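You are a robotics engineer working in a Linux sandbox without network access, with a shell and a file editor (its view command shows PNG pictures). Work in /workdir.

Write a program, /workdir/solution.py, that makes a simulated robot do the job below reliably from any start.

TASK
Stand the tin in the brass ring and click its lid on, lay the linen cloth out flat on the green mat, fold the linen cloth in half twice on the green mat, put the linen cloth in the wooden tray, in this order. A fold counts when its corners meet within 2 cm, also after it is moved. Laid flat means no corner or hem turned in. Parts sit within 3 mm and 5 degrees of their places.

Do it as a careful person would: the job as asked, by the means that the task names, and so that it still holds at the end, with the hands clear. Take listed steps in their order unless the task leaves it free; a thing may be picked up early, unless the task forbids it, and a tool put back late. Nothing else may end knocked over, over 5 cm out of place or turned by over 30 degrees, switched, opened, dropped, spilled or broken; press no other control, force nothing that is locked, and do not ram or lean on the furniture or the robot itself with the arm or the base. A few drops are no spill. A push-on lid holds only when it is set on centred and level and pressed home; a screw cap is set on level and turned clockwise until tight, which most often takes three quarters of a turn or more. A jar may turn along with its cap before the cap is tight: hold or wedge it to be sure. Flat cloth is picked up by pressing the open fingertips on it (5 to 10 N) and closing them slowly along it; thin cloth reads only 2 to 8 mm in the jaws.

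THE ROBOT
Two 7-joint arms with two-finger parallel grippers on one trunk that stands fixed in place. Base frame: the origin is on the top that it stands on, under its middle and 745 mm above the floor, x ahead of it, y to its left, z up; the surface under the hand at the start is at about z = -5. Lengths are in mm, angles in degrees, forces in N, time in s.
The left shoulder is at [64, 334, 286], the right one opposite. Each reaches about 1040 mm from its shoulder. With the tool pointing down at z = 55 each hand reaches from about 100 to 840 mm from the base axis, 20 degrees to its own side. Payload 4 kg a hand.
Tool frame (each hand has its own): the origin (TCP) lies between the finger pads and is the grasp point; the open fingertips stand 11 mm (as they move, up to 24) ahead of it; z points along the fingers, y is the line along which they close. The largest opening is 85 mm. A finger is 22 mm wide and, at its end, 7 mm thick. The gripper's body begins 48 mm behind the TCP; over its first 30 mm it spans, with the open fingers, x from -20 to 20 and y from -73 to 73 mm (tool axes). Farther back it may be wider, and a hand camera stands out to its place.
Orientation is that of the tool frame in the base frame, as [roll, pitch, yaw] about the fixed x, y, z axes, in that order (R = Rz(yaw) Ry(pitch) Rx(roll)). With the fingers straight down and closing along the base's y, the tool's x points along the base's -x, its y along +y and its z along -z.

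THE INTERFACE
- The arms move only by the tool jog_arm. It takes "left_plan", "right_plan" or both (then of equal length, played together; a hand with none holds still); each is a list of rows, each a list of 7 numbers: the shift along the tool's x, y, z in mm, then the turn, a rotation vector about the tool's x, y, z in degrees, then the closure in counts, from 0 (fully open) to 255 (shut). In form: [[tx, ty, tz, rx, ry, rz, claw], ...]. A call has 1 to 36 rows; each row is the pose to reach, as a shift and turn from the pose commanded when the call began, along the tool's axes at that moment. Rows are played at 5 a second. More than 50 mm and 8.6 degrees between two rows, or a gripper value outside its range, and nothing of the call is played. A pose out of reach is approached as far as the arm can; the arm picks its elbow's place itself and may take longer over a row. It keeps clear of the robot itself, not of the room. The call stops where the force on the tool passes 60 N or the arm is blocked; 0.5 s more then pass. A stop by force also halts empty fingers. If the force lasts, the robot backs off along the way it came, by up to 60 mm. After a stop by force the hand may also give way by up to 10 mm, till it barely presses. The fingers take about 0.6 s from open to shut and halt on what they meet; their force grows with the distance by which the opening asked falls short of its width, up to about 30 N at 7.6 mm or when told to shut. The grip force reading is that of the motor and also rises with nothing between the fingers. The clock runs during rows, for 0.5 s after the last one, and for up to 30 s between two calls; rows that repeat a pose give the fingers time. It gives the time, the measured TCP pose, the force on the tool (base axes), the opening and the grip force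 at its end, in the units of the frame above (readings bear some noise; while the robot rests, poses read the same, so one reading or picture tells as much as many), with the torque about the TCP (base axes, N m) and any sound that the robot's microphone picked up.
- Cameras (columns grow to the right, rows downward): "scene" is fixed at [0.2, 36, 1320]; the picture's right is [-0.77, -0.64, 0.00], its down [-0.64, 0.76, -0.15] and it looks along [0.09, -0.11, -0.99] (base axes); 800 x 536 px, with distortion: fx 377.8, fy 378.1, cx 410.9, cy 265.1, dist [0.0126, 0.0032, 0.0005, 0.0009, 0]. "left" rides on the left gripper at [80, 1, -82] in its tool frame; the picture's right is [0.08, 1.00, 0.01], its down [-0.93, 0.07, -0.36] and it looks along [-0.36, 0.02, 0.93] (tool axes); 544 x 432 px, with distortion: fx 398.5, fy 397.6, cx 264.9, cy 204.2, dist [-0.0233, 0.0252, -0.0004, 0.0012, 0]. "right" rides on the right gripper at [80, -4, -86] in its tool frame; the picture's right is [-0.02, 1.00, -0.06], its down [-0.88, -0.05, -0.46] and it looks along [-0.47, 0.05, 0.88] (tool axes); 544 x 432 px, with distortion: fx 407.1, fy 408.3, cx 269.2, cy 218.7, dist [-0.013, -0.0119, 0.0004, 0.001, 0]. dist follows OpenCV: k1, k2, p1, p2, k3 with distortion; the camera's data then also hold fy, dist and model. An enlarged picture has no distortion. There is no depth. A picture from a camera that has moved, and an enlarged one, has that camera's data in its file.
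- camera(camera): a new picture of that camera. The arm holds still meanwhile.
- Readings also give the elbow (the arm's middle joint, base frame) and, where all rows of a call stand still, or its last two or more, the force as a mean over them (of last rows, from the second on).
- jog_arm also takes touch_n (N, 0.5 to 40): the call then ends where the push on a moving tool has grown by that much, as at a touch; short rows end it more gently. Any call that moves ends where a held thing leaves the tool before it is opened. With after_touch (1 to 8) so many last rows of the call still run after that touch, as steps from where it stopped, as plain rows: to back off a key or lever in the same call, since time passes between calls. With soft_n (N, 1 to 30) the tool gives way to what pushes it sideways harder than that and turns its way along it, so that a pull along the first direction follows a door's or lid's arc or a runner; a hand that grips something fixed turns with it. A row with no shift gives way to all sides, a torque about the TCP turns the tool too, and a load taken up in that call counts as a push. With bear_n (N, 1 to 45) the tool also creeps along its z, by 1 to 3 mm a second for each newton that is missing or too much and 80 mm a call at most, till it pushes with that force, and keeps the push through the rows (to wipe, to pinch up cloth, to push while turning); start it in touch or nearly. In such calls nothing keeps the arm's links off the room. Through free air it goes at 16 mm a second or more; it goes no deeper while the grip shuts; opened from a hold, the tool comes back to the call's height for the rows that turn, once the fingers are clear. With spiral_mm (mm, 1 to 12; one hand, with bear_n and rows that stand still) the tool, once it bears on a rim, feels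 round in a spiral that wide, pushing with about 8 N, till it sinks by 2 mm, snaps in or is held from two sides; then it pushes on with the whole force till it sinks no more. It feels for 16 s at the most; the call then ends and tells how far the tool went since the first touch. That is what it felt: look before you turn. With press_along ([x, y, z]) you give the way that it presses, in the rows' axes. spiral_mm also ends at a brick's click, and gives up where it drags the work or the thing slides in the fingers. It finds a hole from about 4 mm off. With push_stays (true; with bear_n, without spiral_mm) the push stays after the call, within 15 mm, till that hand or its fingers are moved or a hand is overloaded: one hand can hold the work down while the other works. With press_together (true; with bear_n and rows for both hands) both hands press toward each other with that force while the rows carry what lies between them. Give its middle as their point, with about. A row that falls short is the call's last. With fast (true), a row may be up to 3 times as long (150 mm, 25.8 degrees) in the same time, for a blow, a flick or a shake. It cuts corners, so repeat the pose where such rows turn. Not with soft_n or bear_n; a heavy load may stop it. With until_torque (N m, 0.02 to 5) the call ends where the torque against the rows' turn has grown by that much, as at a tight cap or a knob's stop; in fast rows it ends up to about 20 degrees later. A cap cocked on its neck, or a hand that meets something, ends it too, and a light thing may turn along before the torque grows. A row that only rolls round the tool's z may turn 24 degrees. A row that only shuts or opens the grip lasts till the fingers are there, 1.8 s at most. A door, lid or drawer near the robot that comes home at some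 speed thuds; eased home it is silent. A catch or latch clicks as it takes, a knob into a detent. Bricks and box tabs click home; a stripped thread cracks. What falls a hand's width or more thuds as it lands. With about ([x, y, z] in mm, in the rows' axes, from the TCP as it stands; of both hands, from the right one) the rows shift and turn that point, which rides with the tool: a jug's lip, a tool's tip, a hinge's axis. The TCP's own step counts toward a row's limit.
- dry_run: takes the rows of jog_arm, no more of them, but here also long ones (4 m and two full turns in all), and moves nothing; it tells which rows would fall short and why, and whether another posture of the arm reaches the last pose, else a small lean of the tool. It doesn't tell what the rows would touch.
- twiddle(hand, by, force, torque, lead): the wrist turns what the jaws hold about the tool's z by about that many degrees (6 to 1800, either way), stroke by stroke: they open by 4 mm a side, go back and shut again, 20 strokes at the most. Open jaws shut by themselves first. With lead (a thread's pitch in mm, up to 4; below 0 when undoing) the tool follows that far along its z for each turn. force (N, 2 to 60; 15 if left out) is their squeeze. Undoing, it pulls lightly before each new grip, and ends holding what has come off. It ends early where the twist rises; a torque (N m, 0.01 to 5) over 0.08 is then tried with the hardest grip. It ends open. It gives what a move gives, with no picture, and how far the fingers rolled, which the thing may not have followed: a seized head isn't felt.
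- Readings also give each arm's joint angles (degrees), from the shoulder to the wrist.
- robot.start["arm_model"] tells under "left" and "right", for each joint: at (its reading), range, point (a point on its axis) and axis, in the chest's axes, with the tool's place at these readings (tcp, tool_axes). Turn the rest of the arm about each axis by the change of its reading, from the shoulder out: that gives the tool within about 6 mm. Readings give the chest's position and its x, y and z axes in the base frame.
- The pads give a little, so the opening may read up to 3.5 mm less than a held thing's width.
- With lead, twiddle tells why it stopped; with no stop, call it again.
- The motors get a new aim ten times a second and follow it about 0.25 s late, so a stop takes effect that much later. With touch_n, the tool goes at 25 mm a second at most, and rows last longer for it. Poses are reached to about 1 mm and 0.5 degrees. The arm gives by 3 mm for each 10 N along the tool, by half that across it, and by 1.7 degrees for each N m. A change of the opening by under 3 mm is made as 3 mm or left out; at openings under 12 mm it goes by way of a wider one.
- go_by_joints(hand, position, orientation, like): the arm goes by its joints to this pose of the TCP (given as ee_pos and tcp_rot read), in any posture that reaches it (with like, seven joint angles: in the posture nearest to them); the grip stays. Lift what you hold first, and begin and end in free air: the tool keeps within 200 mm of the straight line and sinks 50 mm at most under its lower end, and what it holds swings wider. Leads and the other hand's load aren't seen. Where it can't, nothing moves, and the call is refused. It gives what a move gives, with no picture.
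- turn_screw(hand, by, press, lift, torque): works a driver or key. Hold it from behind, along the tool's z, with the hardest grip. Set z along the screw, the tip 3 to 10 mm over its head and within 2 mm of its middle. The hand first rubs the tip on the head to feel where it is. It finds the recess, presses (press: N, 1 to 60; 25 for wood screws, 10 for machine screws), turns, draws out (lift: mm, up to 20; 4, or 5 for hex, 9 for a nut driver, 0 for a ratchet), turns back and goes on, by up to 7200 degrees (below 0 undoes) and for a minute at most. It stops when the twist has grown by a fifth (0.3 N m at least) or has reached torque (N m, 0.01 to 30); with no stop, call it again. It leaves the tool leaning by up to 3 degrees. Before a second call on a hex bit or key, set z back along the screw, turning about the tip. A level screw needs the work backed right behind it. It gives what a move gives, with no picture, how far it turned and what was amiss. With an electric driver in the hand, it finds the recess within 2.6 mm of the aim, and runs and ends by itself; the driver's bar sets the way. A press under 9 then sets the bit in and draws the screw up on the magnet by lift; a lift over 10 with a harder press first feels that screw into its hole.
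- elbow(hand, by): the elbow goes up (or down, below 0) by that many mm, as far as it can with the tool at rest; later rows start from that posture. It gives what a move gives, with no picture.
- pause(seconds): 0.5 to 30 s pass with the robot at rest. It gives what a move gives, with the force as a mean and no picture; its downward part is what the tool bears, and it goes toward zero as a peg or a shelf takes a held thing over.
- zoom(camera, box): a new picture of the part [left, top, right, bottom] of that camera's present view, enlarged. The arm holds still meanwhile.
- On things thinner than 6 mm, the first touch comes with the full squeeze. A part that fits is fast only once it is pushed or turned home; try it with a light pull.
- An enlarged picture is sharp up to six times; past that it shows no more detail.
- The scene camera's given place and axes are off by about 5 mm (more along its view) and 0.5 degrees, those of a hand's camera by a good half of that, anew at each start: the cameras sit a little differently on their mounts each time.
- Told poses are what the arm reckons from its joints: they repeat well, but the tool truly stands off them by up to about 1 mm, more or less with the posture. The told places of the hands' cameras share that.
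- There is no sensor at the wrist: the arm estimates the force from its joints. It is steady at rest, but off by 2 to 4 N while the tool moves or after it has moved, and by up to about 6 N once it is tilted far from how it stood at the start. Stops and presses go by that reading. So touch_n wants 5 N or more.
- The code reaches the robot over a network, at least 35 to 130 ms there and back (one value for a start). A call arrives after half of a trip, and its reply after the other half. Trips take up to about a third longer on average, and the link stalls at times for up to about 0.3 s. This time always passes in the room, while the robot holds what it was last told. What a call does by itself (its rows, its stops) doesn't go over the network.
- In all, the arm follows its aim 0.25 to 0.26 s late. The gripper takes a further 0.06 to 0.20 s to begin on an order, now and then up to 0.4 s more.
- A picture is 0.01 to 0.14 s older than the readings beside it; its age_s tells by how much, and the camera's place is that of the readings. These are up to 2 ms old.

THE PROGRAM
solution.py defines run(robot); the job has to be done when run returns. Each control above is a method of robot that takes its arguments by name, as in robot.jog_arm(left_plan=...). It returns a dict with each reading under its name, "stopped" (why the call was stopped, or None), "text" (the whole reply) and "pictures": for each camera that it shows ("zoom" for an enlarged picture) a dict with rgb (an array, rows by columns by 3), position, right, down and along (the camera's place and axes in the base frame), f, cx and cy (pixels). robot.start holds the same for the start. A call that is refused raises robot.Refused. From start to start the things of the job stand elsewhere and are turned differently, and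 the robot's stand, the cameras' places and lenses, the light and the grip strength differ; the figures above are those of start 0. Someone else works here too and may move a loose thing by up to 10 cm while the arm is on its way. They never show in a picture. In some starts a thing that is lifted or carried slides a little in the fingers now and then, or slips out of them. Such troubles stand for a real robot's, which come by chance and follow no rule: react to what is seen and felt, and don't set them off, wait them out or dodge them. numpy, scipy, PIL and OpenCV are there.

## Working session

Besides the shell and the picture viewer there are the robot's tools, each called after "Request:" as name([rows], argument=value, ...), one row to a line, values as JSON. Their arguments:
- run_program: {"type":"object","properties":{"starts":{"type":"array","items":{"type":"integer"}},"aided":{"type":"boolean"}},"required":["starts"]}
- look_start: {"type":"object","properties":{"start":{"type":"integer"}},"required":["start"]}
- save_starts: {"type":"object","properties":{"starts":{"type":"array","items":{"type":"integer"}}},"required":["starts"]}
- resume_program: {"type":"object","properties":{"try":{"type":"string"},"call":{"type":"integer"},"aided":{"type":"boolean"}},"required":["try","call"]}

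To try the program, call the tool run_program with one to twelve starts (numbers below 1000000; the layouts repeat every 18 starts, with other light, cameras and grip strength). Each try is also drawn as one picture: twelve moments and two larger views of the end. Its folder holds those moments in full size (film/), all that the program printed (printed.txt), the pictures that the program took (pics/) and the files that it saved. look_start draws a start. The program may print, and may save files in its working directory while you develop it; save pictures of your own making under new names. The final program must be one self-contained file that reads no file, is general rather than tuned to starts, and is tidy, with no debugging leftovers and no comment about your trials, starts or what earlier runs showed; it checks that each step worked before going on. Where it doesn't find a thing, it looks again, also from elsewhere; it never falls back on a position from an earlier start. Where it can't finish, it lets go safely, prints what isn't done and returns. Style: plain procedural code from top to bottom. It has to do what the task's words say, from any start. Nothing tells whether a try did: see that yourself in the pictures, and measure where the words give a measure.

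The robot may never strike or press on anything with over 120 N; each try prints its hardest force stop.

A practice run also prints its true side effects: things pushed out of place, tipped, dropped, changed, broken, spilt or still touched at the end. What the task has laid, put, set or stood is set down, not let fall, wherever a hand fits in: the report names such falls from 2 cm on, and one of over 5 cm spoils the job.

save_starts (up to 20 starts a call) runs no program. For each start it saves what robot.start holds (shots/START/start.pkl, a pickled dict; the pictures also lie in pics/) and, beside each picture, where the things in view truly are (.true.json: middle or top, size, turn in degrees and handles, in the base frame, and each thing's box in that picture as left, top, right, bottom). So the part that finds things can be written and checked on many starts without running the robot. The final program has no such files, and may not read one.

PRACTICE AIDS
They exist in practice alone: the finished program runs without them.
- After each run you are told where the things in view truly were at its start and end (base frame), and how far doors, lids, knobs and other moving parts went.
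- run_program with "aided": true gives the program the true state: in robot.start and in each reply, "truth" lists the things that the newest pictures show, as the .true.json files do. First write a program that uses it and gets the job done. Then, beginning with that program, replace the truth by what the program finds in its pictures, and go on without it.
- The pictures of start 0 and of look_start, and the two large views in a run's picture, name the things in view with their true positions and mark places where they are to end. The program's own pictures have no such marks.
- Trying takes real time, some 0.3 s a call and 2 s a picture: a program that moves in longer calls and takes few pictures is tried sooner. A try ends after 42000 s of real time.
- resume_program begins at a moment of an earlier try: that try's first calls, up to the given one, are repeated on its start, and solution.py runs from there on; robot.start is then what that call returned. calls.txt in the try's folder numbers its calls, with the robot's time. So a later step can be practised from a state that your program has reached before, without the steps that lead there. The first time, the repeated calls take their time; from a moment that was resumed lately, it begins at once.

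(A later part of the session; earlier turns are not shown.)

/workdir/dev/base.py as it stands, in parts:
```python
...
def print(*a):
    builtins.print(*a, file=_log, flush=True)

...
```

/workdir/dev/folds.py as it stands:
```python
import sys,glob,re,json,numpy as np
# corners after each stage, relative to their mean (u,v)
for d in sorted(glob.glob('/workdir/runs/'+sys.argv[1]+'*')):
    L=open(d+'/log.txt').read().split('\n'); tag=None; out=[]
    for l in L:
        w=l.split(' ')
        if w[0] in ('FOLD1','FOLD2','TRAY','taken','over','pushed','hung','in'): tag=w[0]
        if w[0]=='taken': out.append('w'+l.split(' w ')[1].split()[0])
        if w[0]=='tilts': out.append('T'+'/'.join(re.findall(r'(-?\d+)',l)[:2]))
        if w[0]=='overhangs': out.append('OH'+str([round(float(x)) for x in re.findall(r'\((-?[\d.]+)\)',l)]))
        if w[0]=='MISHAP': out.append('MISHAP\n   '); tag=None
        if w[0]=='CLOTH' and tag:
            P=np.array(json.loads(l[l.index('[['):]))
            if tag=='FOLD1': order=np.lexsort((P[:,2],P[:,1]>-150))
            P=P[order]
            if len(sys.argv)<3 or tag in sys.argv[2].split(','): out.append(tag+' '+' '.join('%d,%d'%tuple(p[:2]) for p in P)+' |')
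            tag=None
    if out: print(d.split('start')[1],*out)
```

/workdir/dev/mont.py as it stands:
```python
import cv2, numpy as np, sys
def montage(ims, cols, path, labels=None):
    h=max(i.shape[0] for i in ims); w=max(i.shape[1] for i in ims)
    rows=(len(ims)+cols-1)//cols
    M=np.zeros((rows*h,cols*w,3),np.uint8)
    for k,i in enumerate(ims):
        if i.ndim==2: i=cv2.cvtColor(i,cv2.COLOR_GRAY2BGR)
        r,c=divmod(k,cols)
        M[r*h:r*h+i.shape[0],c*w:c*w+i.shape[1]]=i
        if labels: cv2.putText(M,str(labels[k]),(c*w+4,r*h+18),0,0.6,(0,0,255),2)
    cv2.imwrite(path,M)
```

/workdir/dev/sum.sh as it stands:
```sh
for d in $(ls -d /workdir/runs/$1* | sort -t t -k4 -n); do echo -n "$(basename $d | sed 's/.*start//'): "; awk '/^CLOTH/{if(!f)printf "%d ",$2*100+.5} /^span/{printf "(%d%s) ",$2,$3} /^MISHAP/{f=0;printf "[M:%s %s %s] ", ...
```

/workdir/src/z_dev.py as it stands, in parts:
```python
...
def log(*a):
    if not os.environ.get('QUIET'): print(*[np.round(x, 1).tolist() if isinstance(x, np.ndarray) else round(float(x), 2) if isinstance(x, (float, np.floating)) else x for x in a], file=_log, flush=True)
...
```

Request:
run_program(starts=[108,110,111,114,116,118,120,121,122,123,124,125], aided=true)

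```text
start 108: the program ran to its end; ended at 1785 s after 835 calls; force stops 0; side effects: linen is still touched; picture: runs/053_start108/film.png
truly, at the start (base frame, mm): wooden tray middle [666.0, -292.0, 7.0], turned 144.0 degrees; wax tin middle [653.0, -318.0, 16.0], turned 144.0 degrees; tin lid middle [590.0, -261.0, 7.0], turned 144.0 degrees; linen cloth middle [444.0, -433.0, 14.0], its own corners [[457.0, -403.0, -5.0], [445.0, -303.0, 8.0], [365.0, -499.0, -5.0], [478.0, -511.0, -5.0]], 28% lying open; green mat top [101.0, -75.0, -5.0], turned 139.0 degrees; wooden tray top [635.0, -269.0, 1.0], turned 144.0 degrees; letter i block middle [655.0, -537.0, 6.0], turned 164.0 degrees; wooden reglet middle [666.0, -614.0, 6.0], turned 139.0 degrees; spring quoin middle [606.0, -728.0, 12.0], turned 87.0 degrees; metal furniture bar middle [660.0, -664.0, 6.0], turned 141.0 degrees; star block middle [728.0, -530.0, 6.0], turned 172.0 degrees; letter b block middle [808.0, -588.0, 6.0], turned 155.0 degrees
truly, at the end (base frame, mm): wooden tray middle [667.0, -292.0, 7.0], turned 144.0 degrees; wax tin middle [741.0, -370.0, 16.0], turned 144.0 degrees; tin lid middle [741.0, -370.0, 27.0], turned 144.0 degrees; linen cloth middle [349.0, -77.0, -3.0], its own corners [[333.0, 154.0, -5.0], [581.0, -65.0, -5.0], [385.0, -291.0, -5.0], [133.0, -73.0, 2.0]], 91% lying open; green mat top [101.0, -75.0, -5.0], turned 139.0 degrees; wooden tray top [636.0, -269.0, 1.0], turned 144.0 degrees; letter i block middle [655.0, -537.0, 6.0], turned 164.0 degrees; star block middle [728.0, -530.0, 6.0], turned 172.0 degrees; wooden reglet middle [666.0, -614.0, 6.0], turned 139.0 degrees

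start 110: the program ran to its end; ended at 1667 s after 721 calls; force stops 0; side effects: linen is still touched; picture: runs/053_start110/film.png
truly, at the start (base frame, mm): wooden tray middle [629.0, -328.0, 6.0], turned 125.0 degrees; wax tin middle [607.0, -351.0, 16.0], turned 125.0 degrees; tin lid middle [564.0, -272.0, 6.0], turned 125.0 degrees; linen cloth middle [491.0, -532.0, 14.0], its own corners [[518.0, -520.0, -6.0], [517.0, -413.0, 9.0], [377.0, -573.0, -6.0], [513.0, -598.0, -6.0]], 25% lying open; green mat top [139.0, -99.0, -7.0], turned 132.0 degrees; wooden tray top [606.0, -294.0, 0.0], turned 125.0 degrees; letter i block middle [626.0, -632.0, 4.0], turned 113.0 degrees; metal furniture bar middle [547.0, -702.0, 4.0], turned 148.0 degrees; star block middle [717.0, -612.0, 5.0], turned 105.0 degrees; wooden reglet middle [659.0, -722.0, 3.0], turned 111.0 degrees; spring quoin middle [534.0, -799.0, 11.0], turned 86.0 degrees; letter b block middle [749.0, -675.0, 5.0], turned 112.0 degrees
truly, at the end (base frame, mm): wooden tray middle [629.0, -328.0, 6.0], turned 125.0 degrees; wax tin middle [679.0, -434.0, 16.0], turned 126.0 degrees; tin lid middle [679.0, -434.0, 28.0], turned 125.0 degrees; linen cloth middle [396.0, -96.0, -6.0], its own corners [[159.0, -84.0, -6.0], [408.0, 137.0, -6.0], [633.0, -110.0, -6.0], [382.0, -313.0, 7.0]], 98% lying open; green mat top [139.0, -99.0, -7.0], turned 132.0 degrees; wooden tray top [606.0, -294.0, 0.0], turned 125.0 degrees; metal furniture bar middle [547.0, -702.0, 4.0], turned 148.0 degrees; star block middle [717.0, -612.0, 5.0], turned 105.0 degrees; spring quoin middle [534.0, -799.0, 11.0], turned 86.0 degrees; letter b block middle [749.0, -675.0, 5.0],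 turned 112.0 degrees

start 111: the program ran to its end; ended at 1508 s after 647 calls; force stops 0; side effects: linen is still touched; picture: runs/053_start111/film.png
truly, at the start (base frame, mm): wooden tray middle [683.0, -161.0, 8.0], turned 149.0 degrees; wax tin middle [672.0, -189.0, 17.0], turned 149.0 degrees; tin lid middle [604.0, -136.0, 8.0], turned 149.0 degrees; linen cloth middle [493.0, -361.0, 17.0], its own corners [[508.0, -340.0, -4.0], [500.0, -236.0, 10.0], [395.0, -400.0, -4.0], [558.0, -458.0, -4.0]], 27% lying open; green mat top [123.0, -26.0, -4.0], turned 145.0 degrees; wooden tray top [650.0, -141.0, 2.0], turned 149.0 degrees
truly, at the end (base frame, mm): wooden tray middle [683.0, -161.0, 8.0], turned 149.0 degrees; wax tin middle [765.0, -234.0, 17.0], turned 149.0 degrees; tin lid middle [765.0, -234.0, 29.0], turned 149.0 degrees; linen cloth middle [356.0, 4.0, 0.0], its own corners [[142.0, -11.0, -3.0], [417.0, -202.0, -4.0], [587.0, 43.0, -4.0], [317.0, 227.0, -4.0]], 88% lying open; wooden tray top [650.0, -141.0, 2.0], turned 149.0 degrees; letter i block middle [726.0, -385.0, 7.0], turned 137.0 degrees; wooden reglet middle [724.0, -490.0, 5.0], turned 164.0 degrees

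start 114: the program ran to its end; ended at 600 s after 267 calls; force stops 0; side effects: none; picture: runs/053_start114/film.png
truly, at the start (base frame, mm): wooden tray middle [743.0, -280.0, 4.0], turned 138.0 degrees; wax tin middle [726.0, -307.0, 13.0], turned 138.0 degrees; tin lid middle [669.0, -240.0, 4.0], turned 138.0 degrees; linen cloth middle [573.0, -529.0, 10.0], its own corners [[606.0, -514.0, -8.0], [633.0, -403.0, 8.0], [483.0, -568.0, -8.0], [584.0, -673.0, -8.0]], 30% lying open; green mat top [176.0, -103.0, -8.0], turned 142.0 degrees; wooden tray top [714.0, -254.0, -2.0], turned 138.0 degrees; spring quoin middle [683.0, -696.0, 9.0], turned 113.0 degrees; wooden reglet middle [749.0, -591.0, 2.0], turned 148.0 degrees; metal furniture bar middle [756.0, -660.0, 2.0], turned 150.0 degrees; letter i block middle [749.0, -516.0, 4.0], turned 172.0 degrees; star block middle [806.0, -513.0, 4.0], turned -166.0 degrees
truly, at the end (base frame, mm): wooden tray middle [744.0, -283.0, 4.0], turned 137.0 degrees; wax tin middle [810.0, -374.0, 13.0], turned 137.0 degrees; tin lid middle [810.0, -374.0, 26.0], turned 133.0 degrees; linen cloth middle [711.0, -258.0, 2.0], its own corners [[703.0, -149.0, -1.0], [717.0, -145.0, 2.0], [716.0, -146.0, 4.0], [703.0, -150.0, -1.0]], 26% lying open; green mat top [176.0, -103.0, -8.0], turned 142.0 degrees; wooden tray top [715.0, -257.0, -2.0], turned 137.0 degrees; letter i block middle [749.0, -516.0, 4.0], turned 172.0 degrees; star block middle [806.0, -513.0, 4.0], turned -166.0 degrees; wooden reglet middle [749.0, -591.0, 2.0], turned 148.0 degrees; letter b block middle [906.0, -573.0, 3.0], turned 110.0 degrees; metal furniture bar middle [756.0, -660.0, 2.0], turned 150.0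 degrees

start 116: the program ran to its end; ended at 1368 s after 490 calls; force stops 0; side effects: linen is still touched; picture: runs/053_start116/film.png
truly, at the start (base frame, mm): wooden tray middle [542.0, -462.0, 7.0], turned 127.0 degrees; wax tin middle [521.0, -484.0, 16.0], turned 127.0 degrees; tin lid middle [478.0, -411.0, 7.0], turned 127.0 degrees; linen cloth middle [301.0, -586.0, 16.0], its own corners [[329.0, -569.0, -4.0], [347.0, -467.0, 3.0], [199.0, -608.0, -4.0], [257.0, -715.0, -4.0]], 31% lying open; green mat top [81.0, -131.0, -5.0], turned 123.0 degrees; wooden tray top [518.0, -432.0, 2.0], turned 127.0 degrees; letter i block middle [512.0, -685.0, 6.0], turned 83.0 degrees; star block middle [597.0, -746.0, 8.0], turned 101.0 degrees; spring quoin middle [371.0, -851.0, 12.0], turned 109.0 degrees; wooden reglet middle [528.0, -824.0, 6.0], turned 87.0 degrees; metal furniture bar middle [440.0, -854.0, 5.0], turned 121.0 degrees; letter b block middle [624.0, -809.0, 7.0], turned 102.0 degrees
truly, at the end (base frame, mm): wooden tray middle [548.0, -453.0, 7.0], turned 127.0 degrees; wax tin middle [597.0, -551.0, 16.0], turned 139.0 degrees; tin lid middle [597.0, -551.0, 28.0], turned 126.0 degrees; linen cloth middle [340.0, -163.0, 214.0], its own corners [[242.0, -26.0, 320.0], [280.0, -53.0, 83.0], [428.0, -299.0, 49.0], [413.0, -304.0, 316.0]], 5% lying open; green mat top [81.0, -131.0, -5.0], turned 123.0 degrees; wooden tray top [525.0, -422.0, 2.0], turned 127.0 degrees

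start 118: the program ran to its end; ended at 1551 s after 682 calls; force stops 0; side effects: none; picture: runs/053_start118/film.png
truly, at the start (base frame, mm): wooden tray middle [495.0, -425.0, 12.0], turned 128.0 degrees; wax tin middle [474.0, -448.0, 21.0], turned 128.0 degrees; tin lid middle [428.0, -372.0, 12.0], turned 128.0 degrees; linen cloth middle [252.0, -601.0, 22.0], its own corners [[280.0, -612.0, 0.0], [328.0, -510.0, 14.0], [151.0, -623.0, 0.0], [274.0, -681.0, 0.0]], 23% lying open; green mat top [24.0, -88.0, -1.0], turned 123.0 degrees; wooden tray top [471.0, -393.0, 6.0], turned 128.0 degrees; letter i block middle [406.0, -661.0, 11.0], turned 155.0 degrees; star block middle [502.0, -705.0, 11.0], turned 101.0 degrees; wooden reglet middle [387.0, -721.0, 9.0], turned 147.0 degrees
truly, at the end (base frame, mm): wooden tray middle [499.0, -428.0, 12.0], turned 126.0 degrees; wax tin middle [548.0, -529.0, 21.0], turned 128.0 degrees; tin lid middle [548.0, -529.0, 33.0], turned 126.0 degrees; linen cloth middle [305.0, -126.0, 0.0], its own corners [[78.0, -66.0, 2.0], [241.0, -345.0, 0.0], [532.0, -184.0, 15.0], [348.0, 77.0, -28.0]], 94% lying open; wooden tray top [475.0, -396.0, 6.0], turned 126.0 degrees; letter i block middle [406.0, -661.0, 11.0], turned 155.0 degrees; star block middle [502.0, -705.0, 11.0], turned 101.0 degrees; wooden reglet middle [387.0, -721.0, 9.0], turned 147.0 degrees; letter b block middle [507.0, -820.0, 12.0], turned 145.0 degrees; metal furniture bar middle [406.0, -821.0, 9.0], turned 116.0 degrees; spring quoin middle [308.0, -780.0, 17.0], turned 109.0 degrees

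start 120: the program ran to its end; ended at 1258 s after 492 calls; force stops 0; side effects: none; picture: runs/053_start120/film.png
truly, at the start (base frame, mm): wooden tray middle [540.0, -444.0, 5.0], turned 124.0 degrees; wax tin middle [518.0, -465.0, 14.0], turned 124.0 degrees; tin lid middle [478.0, -388.0, 5.0], turned 124.0 degrees; linen cloth middle [331.0, -637.0, 13.0], its own corners [[353.0, -601.0, -6.0], [351.0, -508.0, 10.0], [254.0, -707.0, 6.0], [360.0, -739.0, -6.0]], 28% lying open; green mat top [35.0, -116.0, -7.0], turned 128.0 degrees; wooden tray top [518.0, -412.0, -1.0], turned 124.0 degrees; letter i block middle [470.0, -654.0, 5.0], turned 130.0 degrees; metal furniture bar middle [431.0, -726.0, 3.0], turned 118.0 degrees; star block middle [573.0, -693.0, 6.0], turned 163.0 degrees
truly, at the end (base frame, mm): wooden tray middle [540.0, -444.0, 5.0], turned 124.0 degrees; wax tin middle [585.0, -545.0, 14.0], turned 124.0 degrees; tin lid middle [585.0, -545.0, 26.0], turned 124.0 degrees; linen cloth middle [341.0, -182.0, 7.0], its own corners [[229.0, -55.0, 0.0], [399.0, -131.0, 2.0], [388.0, -342.0, 6.0], [292.0, -130.0, 37.0]], 32% lying open; green mat top [35.0, -116.0, -7.0], turned 128.0 degrees; wooden tray top [518.0, -412.0, -1.0], turned 124.0 degrees; letter i block middle [470.0, -654.0, 5.0], turned 130.0 degrees; star block middle [573.0, -693.0, 6.0], turned 163.0 degrees; metal furniture bar middle [431.0, -726.0, 3.0], turned 118.0 degrees; wooden reglet middle [504.0, -770.0, 3.0], turned 115.0 degrees; letter b block middle [584.0, -816.0, 5.0], turned 138.0 degrees; spring quoin middle [419.0, -870.0, 10.0], turned 138.0 degrees

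start 121: the program ran to its end; ended at 1327 s after 617 calls; force stops 0; side effects: none; picture: runs/053_start121/film.png
truly, at the start (base frame, mm): wooden tray middle [533.0, -450.0, 11.0], turned 120.0 degrees; wax tin middle [508.0, -470.0, 21.0], turned 120.0 degrees; tin lid middle [472.0, -388.0, 11.0], turned 120.0 degrees; linen cloth middle [267.0, -613.0, 18.0], its own corners [[292.0, -585.0, -1.0], [297.0, -495.0, 13.0], [195.0, -688.0, -1.0], [305.0, -673.0, -1.0]], 26% lying open; green mat top [61.0, -109.0, -1.0], turned 123.0 degrees; wooden tray top [512.0, -415.0, 5.0], turned 120.0 degrees; letter i block middle [490.0, -692.0, 10.0], turned 132.0 degrees; wooden reglet middle [451.0, -752.0, 8.0], turned 112.0 degrees; star block middle [572.0, -707.0, 10.0], turned 111.0 degrees; metal furniture bar middle [420.0, -824.0, 8.0], turned 122.0 degrees
truly, at the end (base frame, mm): wooden tray middle [533.0, -450.0, 11.0], turned 120.0 degrees; wax tin middle [571.0, -558.0, 21.0], turned 120.0 degrees; tin lid middle [571.0, -558.0, 33.0], turned 120.0 degrees; linen cloth middle [525.0, -404.0, 11.0], its own corners [[557.0, -295.0, 14.0], [554.0, -297.0, 11.0], [551.0, -292.0, 10.0], [556.0, -304.0, 9.0]], 26% lying open; green mat top [61.0, -109.0, -1.0], turned 123.0 degrees; wooden tray top [512.0, -415.0, 5.0], turned 120.0 degrees; letter i block middle [490.0, -692.0, 10.0], turned 132.0 degrees; star block middle [572.0, -707.0, 10.0], turned 111.0 degrees; wooden reglet middle [451.0, -752.0, 8.0], turned 112.0 degrees

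start 122: the program ran to its end; ended at 1053 s after 439 calls; force stops 0; side effects: none; picture: runs/053_start122/film.png
truly, at the start (base frame, mm): wooden tray middle [628.0, -475.0, 7.0], turned 128.0 degrees; wax tin middle [608.0, -502.0, 17.0], turned 128.0 degrees; tin lid middle [560.0, -424.0, 7.0], turned 128.0 degrees; linen cloth middle [424.0, -641.0, 14.0], its own corners [[449.0, -617.0, -5.0], [435.0, -523.0, 13.0], [332.0, -717.0, -5.0], [484.0, -691.0, -5.0]], 27% lying open; green mat top [120.0, -165.0, -6.0], turned 129.0 degrees; wooden tray top [603.0, -443.0, 1.0], turned 128.0 degrees; letter i block middle [537.0, -673.0, 5.0], turned 84.0 degrees; wooden reglet middle [556.0, -779.0, 4.0], turned 129.0 degrees; spring quoin middle [439.0, -847.0, 11.0], turned -180.0 degrees; star block middle [679.0, -723.0, 7.0], turned 141.0 degrees
truly, at the end (base frame, mm): wooden tray middle [629.0, -470.0, 7.0], turned 127.0 degrees; wax tin middle [682.0, -573.0, 17.0], turned 143.0 degrees; tin lid middle [682.0, -573.0, 30.0], turned 128.0 degrees; linen cloth middle [616.0, -428.0, 5.0], its own corners [[616.0, -312.0, 1.0], [630.0, -328.0, 19.0], [623.0, -317.0, 11.0], [618.0, -318.0, 5.0]], 26% lying open; green mat top [120.0, -165.0, -6.0], turned 129.0 degrees; wooden tray top [604.0, -437.0, 1.0], turned 127.0 degrees; letter i block middle [537.0, -673.0, 5.0], turned 84.0 degrees; star block middle [679.0, -723.0, 7.0], turned 141.0 degrees; wooden reglet middle [556.0, -779.0, 4.0], turned 129.0 degrees

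start 123: the program ran to its end; ended at 1297 s after 613 calls; force stops 0; side effects: none; picture: runs/053_start123/film.png
truly, at the start (base frame, mm): wooden tray middle [689.0, -278.0, 6.0], turned 140.0 degrees; wax tin middle [674.0, -304.0, 15.0], turned 140.0 degrees; tin lid middle [615.0, -241.0, 6.0], turned 140.0 degrees; linen cloth middle [447.0, -466.0, 15.0], its own corners [[473.0, -452.0, -5.0], [467.0, -355.0, -5.0], [338.0, -500.0, -5.0], [482.0, -579.0, -5.0]], 28% lying open; green mat top [127.0, -68.0, -6.0], turned 138.0 degrees; wooden tray top [660.0, -253.0, 0.0], turned 140.0 degrees; letter i block middle [668.0, -491.0, 6.0], turned 109.0 degrees; wooden reglet middle [663.0, -578.0, 5.0], turned 124.0 degrees; spring quoin middle [591.0, -729.0, 10.0], turned 157.0 degrees; star block middle [744.0, -535.0, 5.0], turned 113.0 degrees; metal furniture bar middle [677.0, -705.0, 4.0], turned 110.0 degrees
truly, at the end (base frame, mm): wooden tray middle [691.0, -273.0, 6.0], turned 138.0 degrees; wax tin middle [759.0, -361.0, 15.0], turned 138.0 degrees; tin lid middle [759.0, -361.0, 27.0], turned 138.0 degrees; linen cloth middle [672.0, -229.0, 3.0], its own corners [[667.0, -114.0, 2.0], [661.0, -118.0, 1.0], [672.0, -124.0, 11.0], [668.0, -117.0, 8.0]], 26% lying open; green mat top [127.0, -68.0, -6.0], turned 138.0 degrees; wooden tray top [662.0, -247.0, 0.0], turned 138.0 degrees; star block middle [744.0, -535.0, 5.0], turned 113.0 degrees; wooden reglet middle [663.0, -578.0, 5.0], turned 124.0 degrees; letter b block middle [824.0, -578.0, 5.0], turned 149.0 degrees

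start 124: the program ran to its end; ended at 1795 s after 820 calls; force stops 0; side effects: none; picture: runs/053_start124/film.png
truly, at the start (base frame, mm): wooden tray middle [658.0, -556.0, 3.0], turned 125.0 degrees; wax tin middle [636.0, -577.0, 12.0], turned 125.0 degrees; tin lid middle [596.0, -501.0, 3.0], turned 125.0 degrees; linen cloth middle [443.0, -681.0, 11.0], its own corners [[457.0, -765.0, -7.0], [475.0, -554.0, -9.0], [439.0, -618.0, -9.0], [464.0, -734.0, -9.0]], 25% lying open; wooden tray top [636.0, -524.0, -3.0], turned 125.0 degrees; letter i block middle [528.0, -685.0, 2.0], turned 136.0 degrees
truly, at the end (base frame, mm): wooden tray middle [658.0, -557.0, 3.0], turned 124.0 degrees; wax tin middle [702.0, -659.0, 12.0], turned 124.0 degrees; tin lid middle [702.0, -659.0, 24.0], turned 124.0 degrees; linen cloth middle [649.0, -524.0, 1.0], its own corners [[644.0, -415.0, -1.0], [644.0, -413.0, 0.0], [658.0, -409.0, 5.0], [650.0, -419.0, 7.0]], 27% lying open; green mat top [127.0, -156.0, -9.0], turned 125.0 degrees; wooden tray top [636.0, -525.0, -3.0], turned 124.0 degrees; letter i block middle [528.0, -684.0, 2.0], turned 133.0 degrees; star block middle [592.0, -784.0, 3.0], turned 109.0 degrees; letter b block middle [661.0, -816.0, 2.0], turned 145.0 degrees; wooden reglet middle [553.0, -828.0, 0.0], turned 112.0 degrees; metal furniture bar middle [493.0, -851.0, 1.0], turned 120.0 degrees; spring quoin middle [408.0, -848.0, 8.0], turned 72.0 degrees

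start 125: the program ran to its end; ended at 1760 s after 846 calls; force stops 0; side effects: linen is still touched; picture: runs/053_start125/film.png
truly, at the start (base frame, mm): wooden tray middle [558.0, -339.0, 8.0], turned 97.0 degrees; wax tin middle [530.0, -347.0, 16.0], turned 97.0 degrees; tin lid middle [529.0, -266.0, 8.0], turned 97.0 degrees; linen cloth middle [250.0, -366.0, 13.0], its own corners [[288.0, -373.0, -3.0], [365.0, -292.0, 9.0], [125.0, -330.0, -3.0], [171.0, -448.0, -3.0]], 29% lying open; green mat top [240.0, 153.0, -4.0], turned 102.0 degrees; wooden tray top [553.0, -303.0, 2.0], turned 97.0 degrees; spring quoin middle [230.0, -630.0, 12.0], turned 75.0 degrees; metal furniture bar middle [311.0, -607.0, 6.0], turned 95.0 degrees; bookplate leaflet middle [182.0, -940.0, 135.0], turned 87.0 degrees; wooden reglet middle [385.0, -665.0, 6.0], turned 86.0 degrees; letter i block middle [409.0, -547.0, 8.0], turned 110.0 degrees; letter b block middle [437.0, -705.0, 7.0], turned 108.0 degrees
truly, at the end (base frame, mm): wooden tray middle [558.0, -339.0, 8.0], turned 97.0 degrees; wax tin middle [553.0, -444.0, 16.0], turned 98.0 degrees; tin lid middle [553.0, -444.0, 27.0], turned 97.0 degrees; linen cloth middle [458.0, -46.0, -2.0], its own corners [[355.0, -234.0, -3.0], [296.0, 91.0, -3.0], [591.0, 145.0, -2.0], [638.0, -177.0, 11.0]], 91% lying open; green mat top [240.0, 153.0, -4.0], turned 102.0 degrees; wooden tray top [553.0, -303.0, 2.0], turned 97.0 degrees; letter i block middle [409.0, -547.0, 8.0], turned 110.0 degrees; metal furniture bar middle [311.0, -607.0, 6.0], turned 95.0 degrees; spring quoin middle [230.0, -630.0, 12.0], turned 75.0 degrees; star block middle [501.0, -634.0, 8.0], turned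 142.0 degrees; wooden reglet middle [385.0, -665.0, 6.0], turned 86.0 degrees
```

```bash
cd /workdir; sh dev/sum.sh 053; python3 dev/lay.py 053
```

```text
108: tin lid  28 F 33 (290g) 42 (270g) 51 (257g) 55 (397g) 53 (301O) 77 PB 99 ssss 98 (315I) 98 ssss 99 (309I) 98 ssss 96 PB 97 ssss 98 (301O) 82 PB 100 PB 100 ssss 100 (316O) 83 PB 100 PB 100 ssss 100 PB 99 ssss 99 PB 100 PB 100 ssss 100 PB 100 ssss 100 PB 100 (309I) << RuntimeError('dev time limit')>> <<RuntimeError: dev time limit>> t=1785 rt=3008
110: tin lid  25 F 37 (225g) 55 (240g) 73 (266g) 70 (270g) 65 (265g) 86 (302O) 74 PB 100 (309I) 98 ssss 99 (301O) 81 PB 100 ssss 99 (289g) 85 (306O) 78 PB 100 ssss 98 (299I) 94 ssss 94 (302I) 100 ssss 97 (300I) 96 ssss 97 (309O) 81 PB 99 sss<< RuntimeError('dev time limit')>> <<RuntimeError: dev time limit>> t=1666 rt=3003
111: tin lid  27 F 28 (235g) 46 (255g) 88 (280O) 77 PB 94 ssss 93 FOLD1 {[-9 2] w9 b10 G19} [M:folded cloth's meet] 47 PI 47 (321g) 47 SLIP [M:cloth was hand] 50 (239g) 77 (308O) 73 PI 76 (308I) 82 (305I) 93 ssss 95 FOLD1 {[-1 1] w5 b4 G12} {shift -11} {shift -11.5} FOLD2 {[14 12 -10 4] w5 b6 G21} [M:folded cloth's meet] 26 (186g) 71 (315I) 93 (301I) 92 ssss 93 (308O) 70 PB 90 (307I) << RuntimeError('dev time limit')>> <<RuntimeError: dev time limit>> t=1507 rt=3016
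114: tin spiral lid {edge -0} 30 F 41 (236g) 73 (291I) 94 ssss 94 FOLD1 {[3 1] w3 b3 G10} {shift -3} {shift -1.5} FOLD2 {[1 10 3 8] w5 b4 G24} {[4 5] w2 b3 G27} TRAY {[9 2 -1 2] w7 b6 G15} t=600 rt=1180
116: tin spiral lid spiral  31 F 35 (327g) 41 (227g) 36 (224g) 35 (189g) 32 (235g) 36 SH 32 (255g) 45 (279g) 74 [M:fingers got cloth] 78 (324I) 80 (304O) 78 PB 95 (306O) 78 PB 96 (308O) 80 PB 94 (318I) 96 (305I) 96 (306I) 97 (308I) << RuntimeError('dev time limit')>> <<RuntimeError: dev time limit>> t=1368 rt=3000
118: tin spiral lid  23 F 28 (292g) 25 (278g) 33 (207g) 57 (299O) 72 PB 91 [M:cloth slipped hand] 35 (255g) 67 (272g) 65 (334g) 69 (318g) 69 (295I) 90 (299I) 93 ssss 95 PB 96 ssss 94 PB 96 ssss 94 (311I) 95 PB 97 ssss 96 PB 97 ssss 97 PB 96 sss<< RuntimeError('dev time limit')>> <<RuntimeError: dev time limit>> t=1551 rt=3001
120: tin lid  28 F 36 (283g) 32 SLIP [M:cloth was hand] 45 (318g) 70 SH 33 (206g) 73 (250g) 74 (274g) 72 (300g) 56 (294g) 56 SH 34 (259g) 44 (257g) 44 (251g) 67 (267g) 68 (325g) 50 (282g) 41 (263g) 47 SH << RuntimeError('dev time limit')>> <<RuntimeError: dev time limit>> t=1258 rt=3000
121: tin lid  26 F 28 (215g) 32 (250g) 68 (313O) 75 PB 90 ssss 90 PB 91 ssss 90 PB 91 ssss 90 PB 93 ssss 90 (309I) 91 ssss 94 (308I) 96 ssss 95 FOLD1 {[-4 -1] w3 b2 G14} {shift -1} {shift 2} FOLD2 {[3 3 6 10] w4 b5 G12} {[6 4] w5 b5 G12} {[6 3] w4 b6 G13} TRAY {[1 4 2 3] w4 b4 G13} t=1327 rt=2368
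122: tin spiral lid spiral  27 F 31 (250g) 50 (249g) 51 (261g) 70 (279I) 75 (306I) 88 (294O) 78 PB 96 ssss 95 (303I) 96 ssss 98 FOLD1 {[-2 0] w4 b6 G13} {shift -2.5} {shift -2.5} FOLD2 {[2 2 -0 4] w3 b4 G25} {[1 4] w2 b3 G32} TRAY {[-0 1 0 2] w3 b4 G28} t=1052 rt=2217
123: tin lid  28 F 32 (271g) 52 (273g) 74 (305O) 77 PB 99 ssss 98 PB 99 ssss 97 PB 98 ssss 98 PB 98 PB 99 ssss 98 PB 98 ssss 98 PB 98 (309I) 98 ssss 98 FOLD1 {[2 3] w4 b3 G9} {shift -4} {shift 3.5} FOLD2 {[-2 -0 3 5] w2 b3 G15} {[4 1] w2 b2 G18} TRAY {[-1 1 -1 -1] w2 b2 G16} t=1297 rt=2284
124: tin spiral lid  25 F 27 (235g) 49 (255g) 53 (241g) 54 (190g) 65 (271g) 79 (306O) 77 PB 97 ssss 96 PB 98 ssss 97 PB 98 ssss 96 PB 98 ssss 97 PB 97 ssss 97 PB 97 ssss 97 PB 98 ssss 98 PB 98 PB 98 ssss 97 PB 97 ssss 98 FOLD1 {[0 -2] w4 b3 G13} {shift -5} {shift -8} FOLD2 {[1 12 3 1] w7 b7 G20} {[2 5] w7 b7 G20} {[0 6] w7 b6 G21} OOR OOR TRAY {[11 5 -3 -1] w6 b7 G16} t=1795 rt=2916
125: tin lid  29 F 37 (215g) 55 (315g) 85 (301O) 79 PB 99 (308I) 92 (305O) 81 PB 98 ssss 99 (308O) 83 PB 99 ssss 98 (289I) 99 ssss 98 PB 99 ssss 97 PB 98 ssss 97 PB 99 ssss 96 (307I) 99 ssss 98 (312I) 100 ssss 98 (302O) 75 PB 93 ssss 91 PB 92 ssss 91 PB << RuntimeError('dev time limit')>> <<RuntimeError: dev time limit>> t=1759 rt=3002
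111 L 3  93 | 1-2   0, 13 4-3  -5, 18 rear -312 front 10,28
111 L 3  95 | 1-2  -3,  5 4-3 -12,  0 rear -301 front 29,29 | T60/12 moved -15, -1 F2 top-low   7, -1 4-3 -14, 12 G20
114 L 6  94 | 1-2  -2,  2 4-3  -6,  7 rear -299 front 27,34 | T60/20 moved  -4,-14 F2 top-low  13,  6 4-3  -5,  0 G23 | T G14
121 L13  95 | 1-2  -1,  9 4-3  -2, 13 rear -302 front 29,42 | T60/41 moved  -2, -1 F2 top-low   6,  0 4-3   1, -3 G12 | T G13
122 L14  98 | 1-2  -4,-10 4-3  -2, -6 rear -304 front 35,29 | T60/37 moved  -4, -4 F2 top-low   6,  9 4-3  -6,  9 G25 | T G27
123 L15  98 | 1-2  -9, -2 4-3  -6, -5 rear -302 front 32,27 | T60/20 moved   1, -2 F2 top-low  -1,  6 4-3  -6,  6 G15 | T G15
124 L16  98 | 1-2  -4, -3 4-3  -8, -5 rear -302 front 33,28 | T60/36 moved -10,  2 F2 top-low  11,  6 4-3 -12,  3 G20 | T G16
```

```bash
cd /workdir/dev; cat > t15.py <<'E'
import sys,glob,re,numpy as np,cv2,os
from mont import montage
ims=[];lab=[];tab=[]
for r in sorted(glob.glob('/workdir/runs/053_*')):
    L=open(r+'/log.txt').read().split('\n'); st=r.split('start')[1]
    pics=[f for f in sorted(glob.glob(r+'/pics/*.png'), key=lambda f:int(os.path.basename(f).split('_')[0])) if 'left' in f or 'right' in f]
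    calls=[l for l in open(r+'/calls.txt')]
    cam=[int(re.match(r'\s*(\d+)',l)[1]) for l in calls if 'camera' in l and ('left' in l or 'right' in l) and 'zoom' not in l]
    off=len(pics)-len(cam)
    for i,l in enumerate(L):
        if l.startswith('stroke ') and L[i+1].startswith('CLOTH'):
            j=[k for k in range(i,min(i+6,len(L))) if L[k].startswith('stroked')]
            if not j or not L[j[0]+1].startswith('CLOTH'): continue
            call=int(l.split('call ')[1].split()[0]); k=cam.index(call+1)+off
            A=np.array(eval(L[i+1][L[i+1].index('[['):])); B=np.array(eval(L[j[0]+1][L[j[0]+1].index('[['):]))
            n=np.argmax(np.linalg.norm(A-B,axis=1)); tab.append((st,A[n].tolist(),(B-A)[n].tolist(),pics[k],pics[k+1]))
for t in tab:
    if t[1][2]>4 or t[1][2]+t[2][2]>4:
        print(t[:3])
        if len(ims)<36 and sum(l.startswith(t[0]) for l in lab)<4:
            ims+=[cv2.resize(cv2.imread(f),(266,211),interpolation=cv2.INTER_AREA) for f in t[3:]]; lab+=['%s z%d'%(t[0],t[1][2]),'%s z%d'%(t[0],t[1][2]+t[2][2])]
print(len(tab)); montage(ims,6,'/workdir/out/m1.png',lab)
E
head -5 ../runs/053_start108/calls.txt; python3 t15.py | tr '\n' ' '
```

```text
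1 3.6 s go_by_joints
2 3.6 s camera
3 11.4 s go_by_joints
4 12.8 s jog_arm
5 14.3 s jog_armTraceback (most recent call last):
  File "/workdir/dev/t15.py", line 14, in <module>
    call=int(l.split('call ')[1].split()[0]); k=cam.index(call+1)+off
                                                ~~~~~~~~~^^^^^^^^
ValueError: 244 is not in list
```

```bash
cd /workdir/dev; sed -i "s/if 'camera' in l and ('left' in l or 'right' in l) and 'zoom' not in l\]/if 'camera' in l]/; s/if 'left' in f or 'right' in f\]/if 'zoom' not in f]/" t15.py; python3 t15.py | tr '\n' ' '
```

```text
('108', [-158, -16, 12], [-25, -30, 0]) ('108', [-196, -64, 12], [0, -1, 0]) ('108', [121, 4, 12], [3, 1, 0]) ('108', [113, -39, 0], [1, -1, 10]) ('108', [126, -69, 12], [-2, -1, 0]) ('108', [138, -317, 10], [5, 8, 0]) ('108', [144, -310, 0], [-2, 2, 8]) ('108', [134, -325, 10], [2, 3, 0]) ('108', [136, -322, 0], [-1, 2, 8]) ('108', [145, -317, 10], [-4, -4, 0]) ('108', [142, -321, 0], [0, 3, 8]) ('110', [-164, -346, 5], [42, -44, 0]) ('110', [-180, -60, 14], [1, 0, 0]) ('110', [154, -32, 14], [-34, 33, 0]) ('110', [-192, -303, 14], [2, 0, 0]) ('111', [-160, -336, 8], [-27, -28, -2]) ('111', [-187, -364, 6], [1, 1, 0]) ('111', [-170, -342, 16], [-22, -24, -12]) ('111', [154, -95, 6], [0, 0, 0]) ('111', [154, -95, 6], [0, 0, 0]) ('118', [-167, -25, 8], [-27, 23, 6]) ('118', [182, -292, 11], [0, 0, 0]) ('118', [165, -342, 9], [-27, 29, 0]) ('118', [139, -315, 1], [0, 0, 8]) ('118', [165, -343, 8], [-24, 24, 1]) ('118', [141, -319, 9], [-31, -59, 0]) ('118', [110, -378, 9], [0, 0, 0]) ('118', [110, -378, 9], [0, 0, 0]) ('121', [148, -372, 5], [2, 0, -4]) ('122', [-154, -346, 10], [-18, -21, -3]) ('122', [-172, -367, 7], [-3, 6, 1]) ('122', [-168, -25, 6], [-11, 13, -2]) ('122', [-166, -339, 9], [-29,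 -25, -4]) ('122', [132, -34, 4], [0, 0, 7]) ('122', [132, -34, 11], [1, -2, 0]) ('123', [123, 12, 6], [3, 1, 0]) ('123', [98, 23, 5], [-2, 0, 0]) ('123', [166, -20, 5], [-35, -33, 0]) ('124', [-202, -309, 3], [-1, 1, 2]) ('124', [116, 22, 7], [0, -1, 0]) ('124', [116, 17, 7], [0, -1, 0]) ('124', [112, 18, 7], [0, 2, 2]) ('124', [111, 1, 8], [2, -1, 1]) ('124', [92, -27, 9], [-1, 0, 0]) ('124', [91, -27, 9], [1, -1, 0]) ('125', [-165, -37, 8], [-7, 6, -5]) ('125', [141, -360, 14], [3, -6, 1]) ('125', [144, -366, 15], [-1, 1, -1]) ('125', [128, -377, 14], [1, -1, 0]) ('125', [-187, -318, 15], [1, 0, 0]) ('125', [-185, -321, 15], [-1, -2, 0]) ('125', [-184, -67, 15], [1, 2, 0]) 233 
```

View /workdir/out/m1.png

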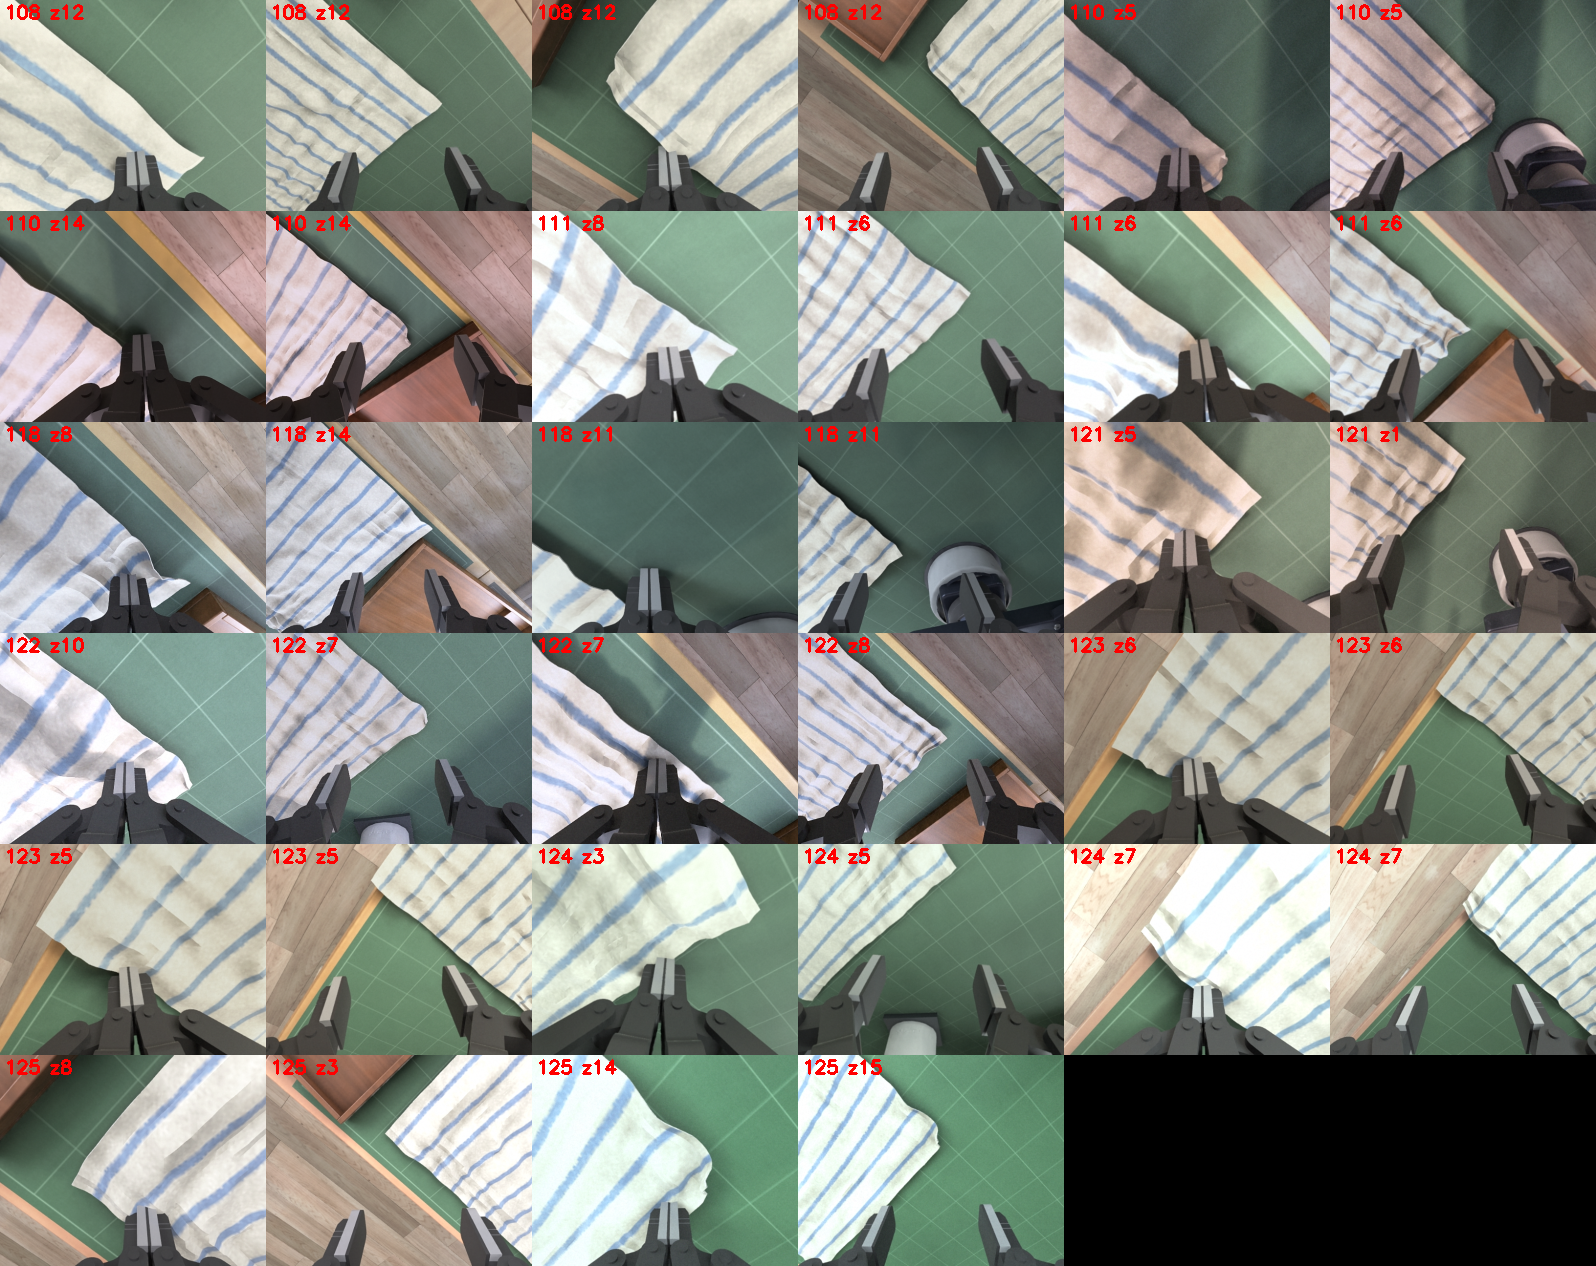

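```bash
cd /workdir; sed -i "s/'hung','in'): tag=w\[0\]/'hung','in'): tag=w[0]\n        if l.startswith('NOTE shift') and not out[-1].startswith('mid'): tag='mid'/" dev/folds.py; python3 dev/folds.py 053 FOLD1,taken,mid,over,FOLD2,TRAY; cd dev; TAGS=cloth,bay python3 cl_view.py '053_start114@-6:,053_start122@-6:,053_start124@-7:-1' 6 : 200
```

```text
111 FOLD1 87,-299 87,-312 100,28 105,10 | MISHAP
    MISHAP
    FOLD1 99,-296 102,-301 105,29 93,29 | OH[28, 31] T60/12 w2.9 w4.3 taken 91,-285 94,-291 103,35 91,33 | mid 90,-286 93,-292 108,-246 96,-244 | over 82,-296 85,-302 109,-250 96,-249 | FOLD2 84,-296 87,-303 100,-307 86,-295 | MISHAP
   
114 FOLD1 82,-299 80,-297 84,34 90,27 | OH[20, 20] T60/20 w2.4 w2.9 taken 83,-298 80,-297 83,32 90,27 | mid 83,-298 81,-297 88,-257 95,-257 | over 73,-313 72,-310 89,-279 96,-279 | FOLD2 79,-313 75,-311 88,-306 93,-306 | OH[29, 21] T60/20 w4.8 w4.0 taken 215,23 215,20 206,34 206,36 | TRAY -348,-53 -348,-54 -356,-43 -356,-42 |
116 MISHAP
   
118 MISHAP
   
120 MISHAP
   
121 FOLD1 60,-293 61,-302 63,42 65,29 | OH[26, 28] T60/41 w2.5 w3.2 taken 59,-290 61,-297 61,40 63,30 | mid 58,-290 61,-298 60,-247 64,-248 | over 55,-293 57,-305 60,-270 63,-270 | FOLD2 57,-293 60,-304 65,-300 64,-297 | OH[21, 13] OH[27, 28] T60/42 w4.4 w4.0 taken 159,28 170,31 166,37 162,35 | TRAY -249,-34 -236,-31 -242,-28 -242,-32 |
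122 FOLD1 60,-304 64,-294 63,29 65,35 | OH[24, 28] T60/37 w2.3 w4.2 taken 59,-301 63,-290 61,28 64,33 | mid 59,-302 63,-291 68,-247 70,-248 | over 56,-307 58,-299 66,-268 69,-269 | FOLD2 56,-307 59,-300 61,-290 67,-299 | OH[26, 26] T60/39 w3.4 w3.4 taken 189,27 185,27 168,34 181,35 | TRAY -282,-43 -288,-45 -303,-42 -290,-40 |
123 FOLD1 73,-302 82,-300 74,27 80,32 | OH[26, 28] T60/20 w2.7 w4.4 taken 73,-302 82,-300 71,30 75,34 | mid 73,-302 83,-299 76,-246 81,-247 | over 73,-304 83,-300 76,-265 80,-266 | FOLD2 74,-304 84,-302 75,-294 81,-300 | OH[19, 26] T60/22 w3.7 w6.8 taken 194,22 192,31 183,30 191,30 | TRAY -260,-24 -261,-17 -272,-21 -264,-18 |
124 FOLD1 60,-302 64,-299 57,28 65,33 | OH[28, 26] T60/36 w2.1 w2.1 taken 55,-294 58,-291 57,32 67,35 | mid 54,-294 58,-293 62,-243 73,-244 | over 50,-296 55,-296 62,-259 73,-260 | FOLD2 50,-298 54,-298 57,-290 69,-293 | OH[22, 10] OH[30, 24] T60/38 w2.7 w8.1 taken 188,17 187,23 180,26 182,36 | TRAY -355,-65 -353,-64 -361,-62 -358,-50 |
```

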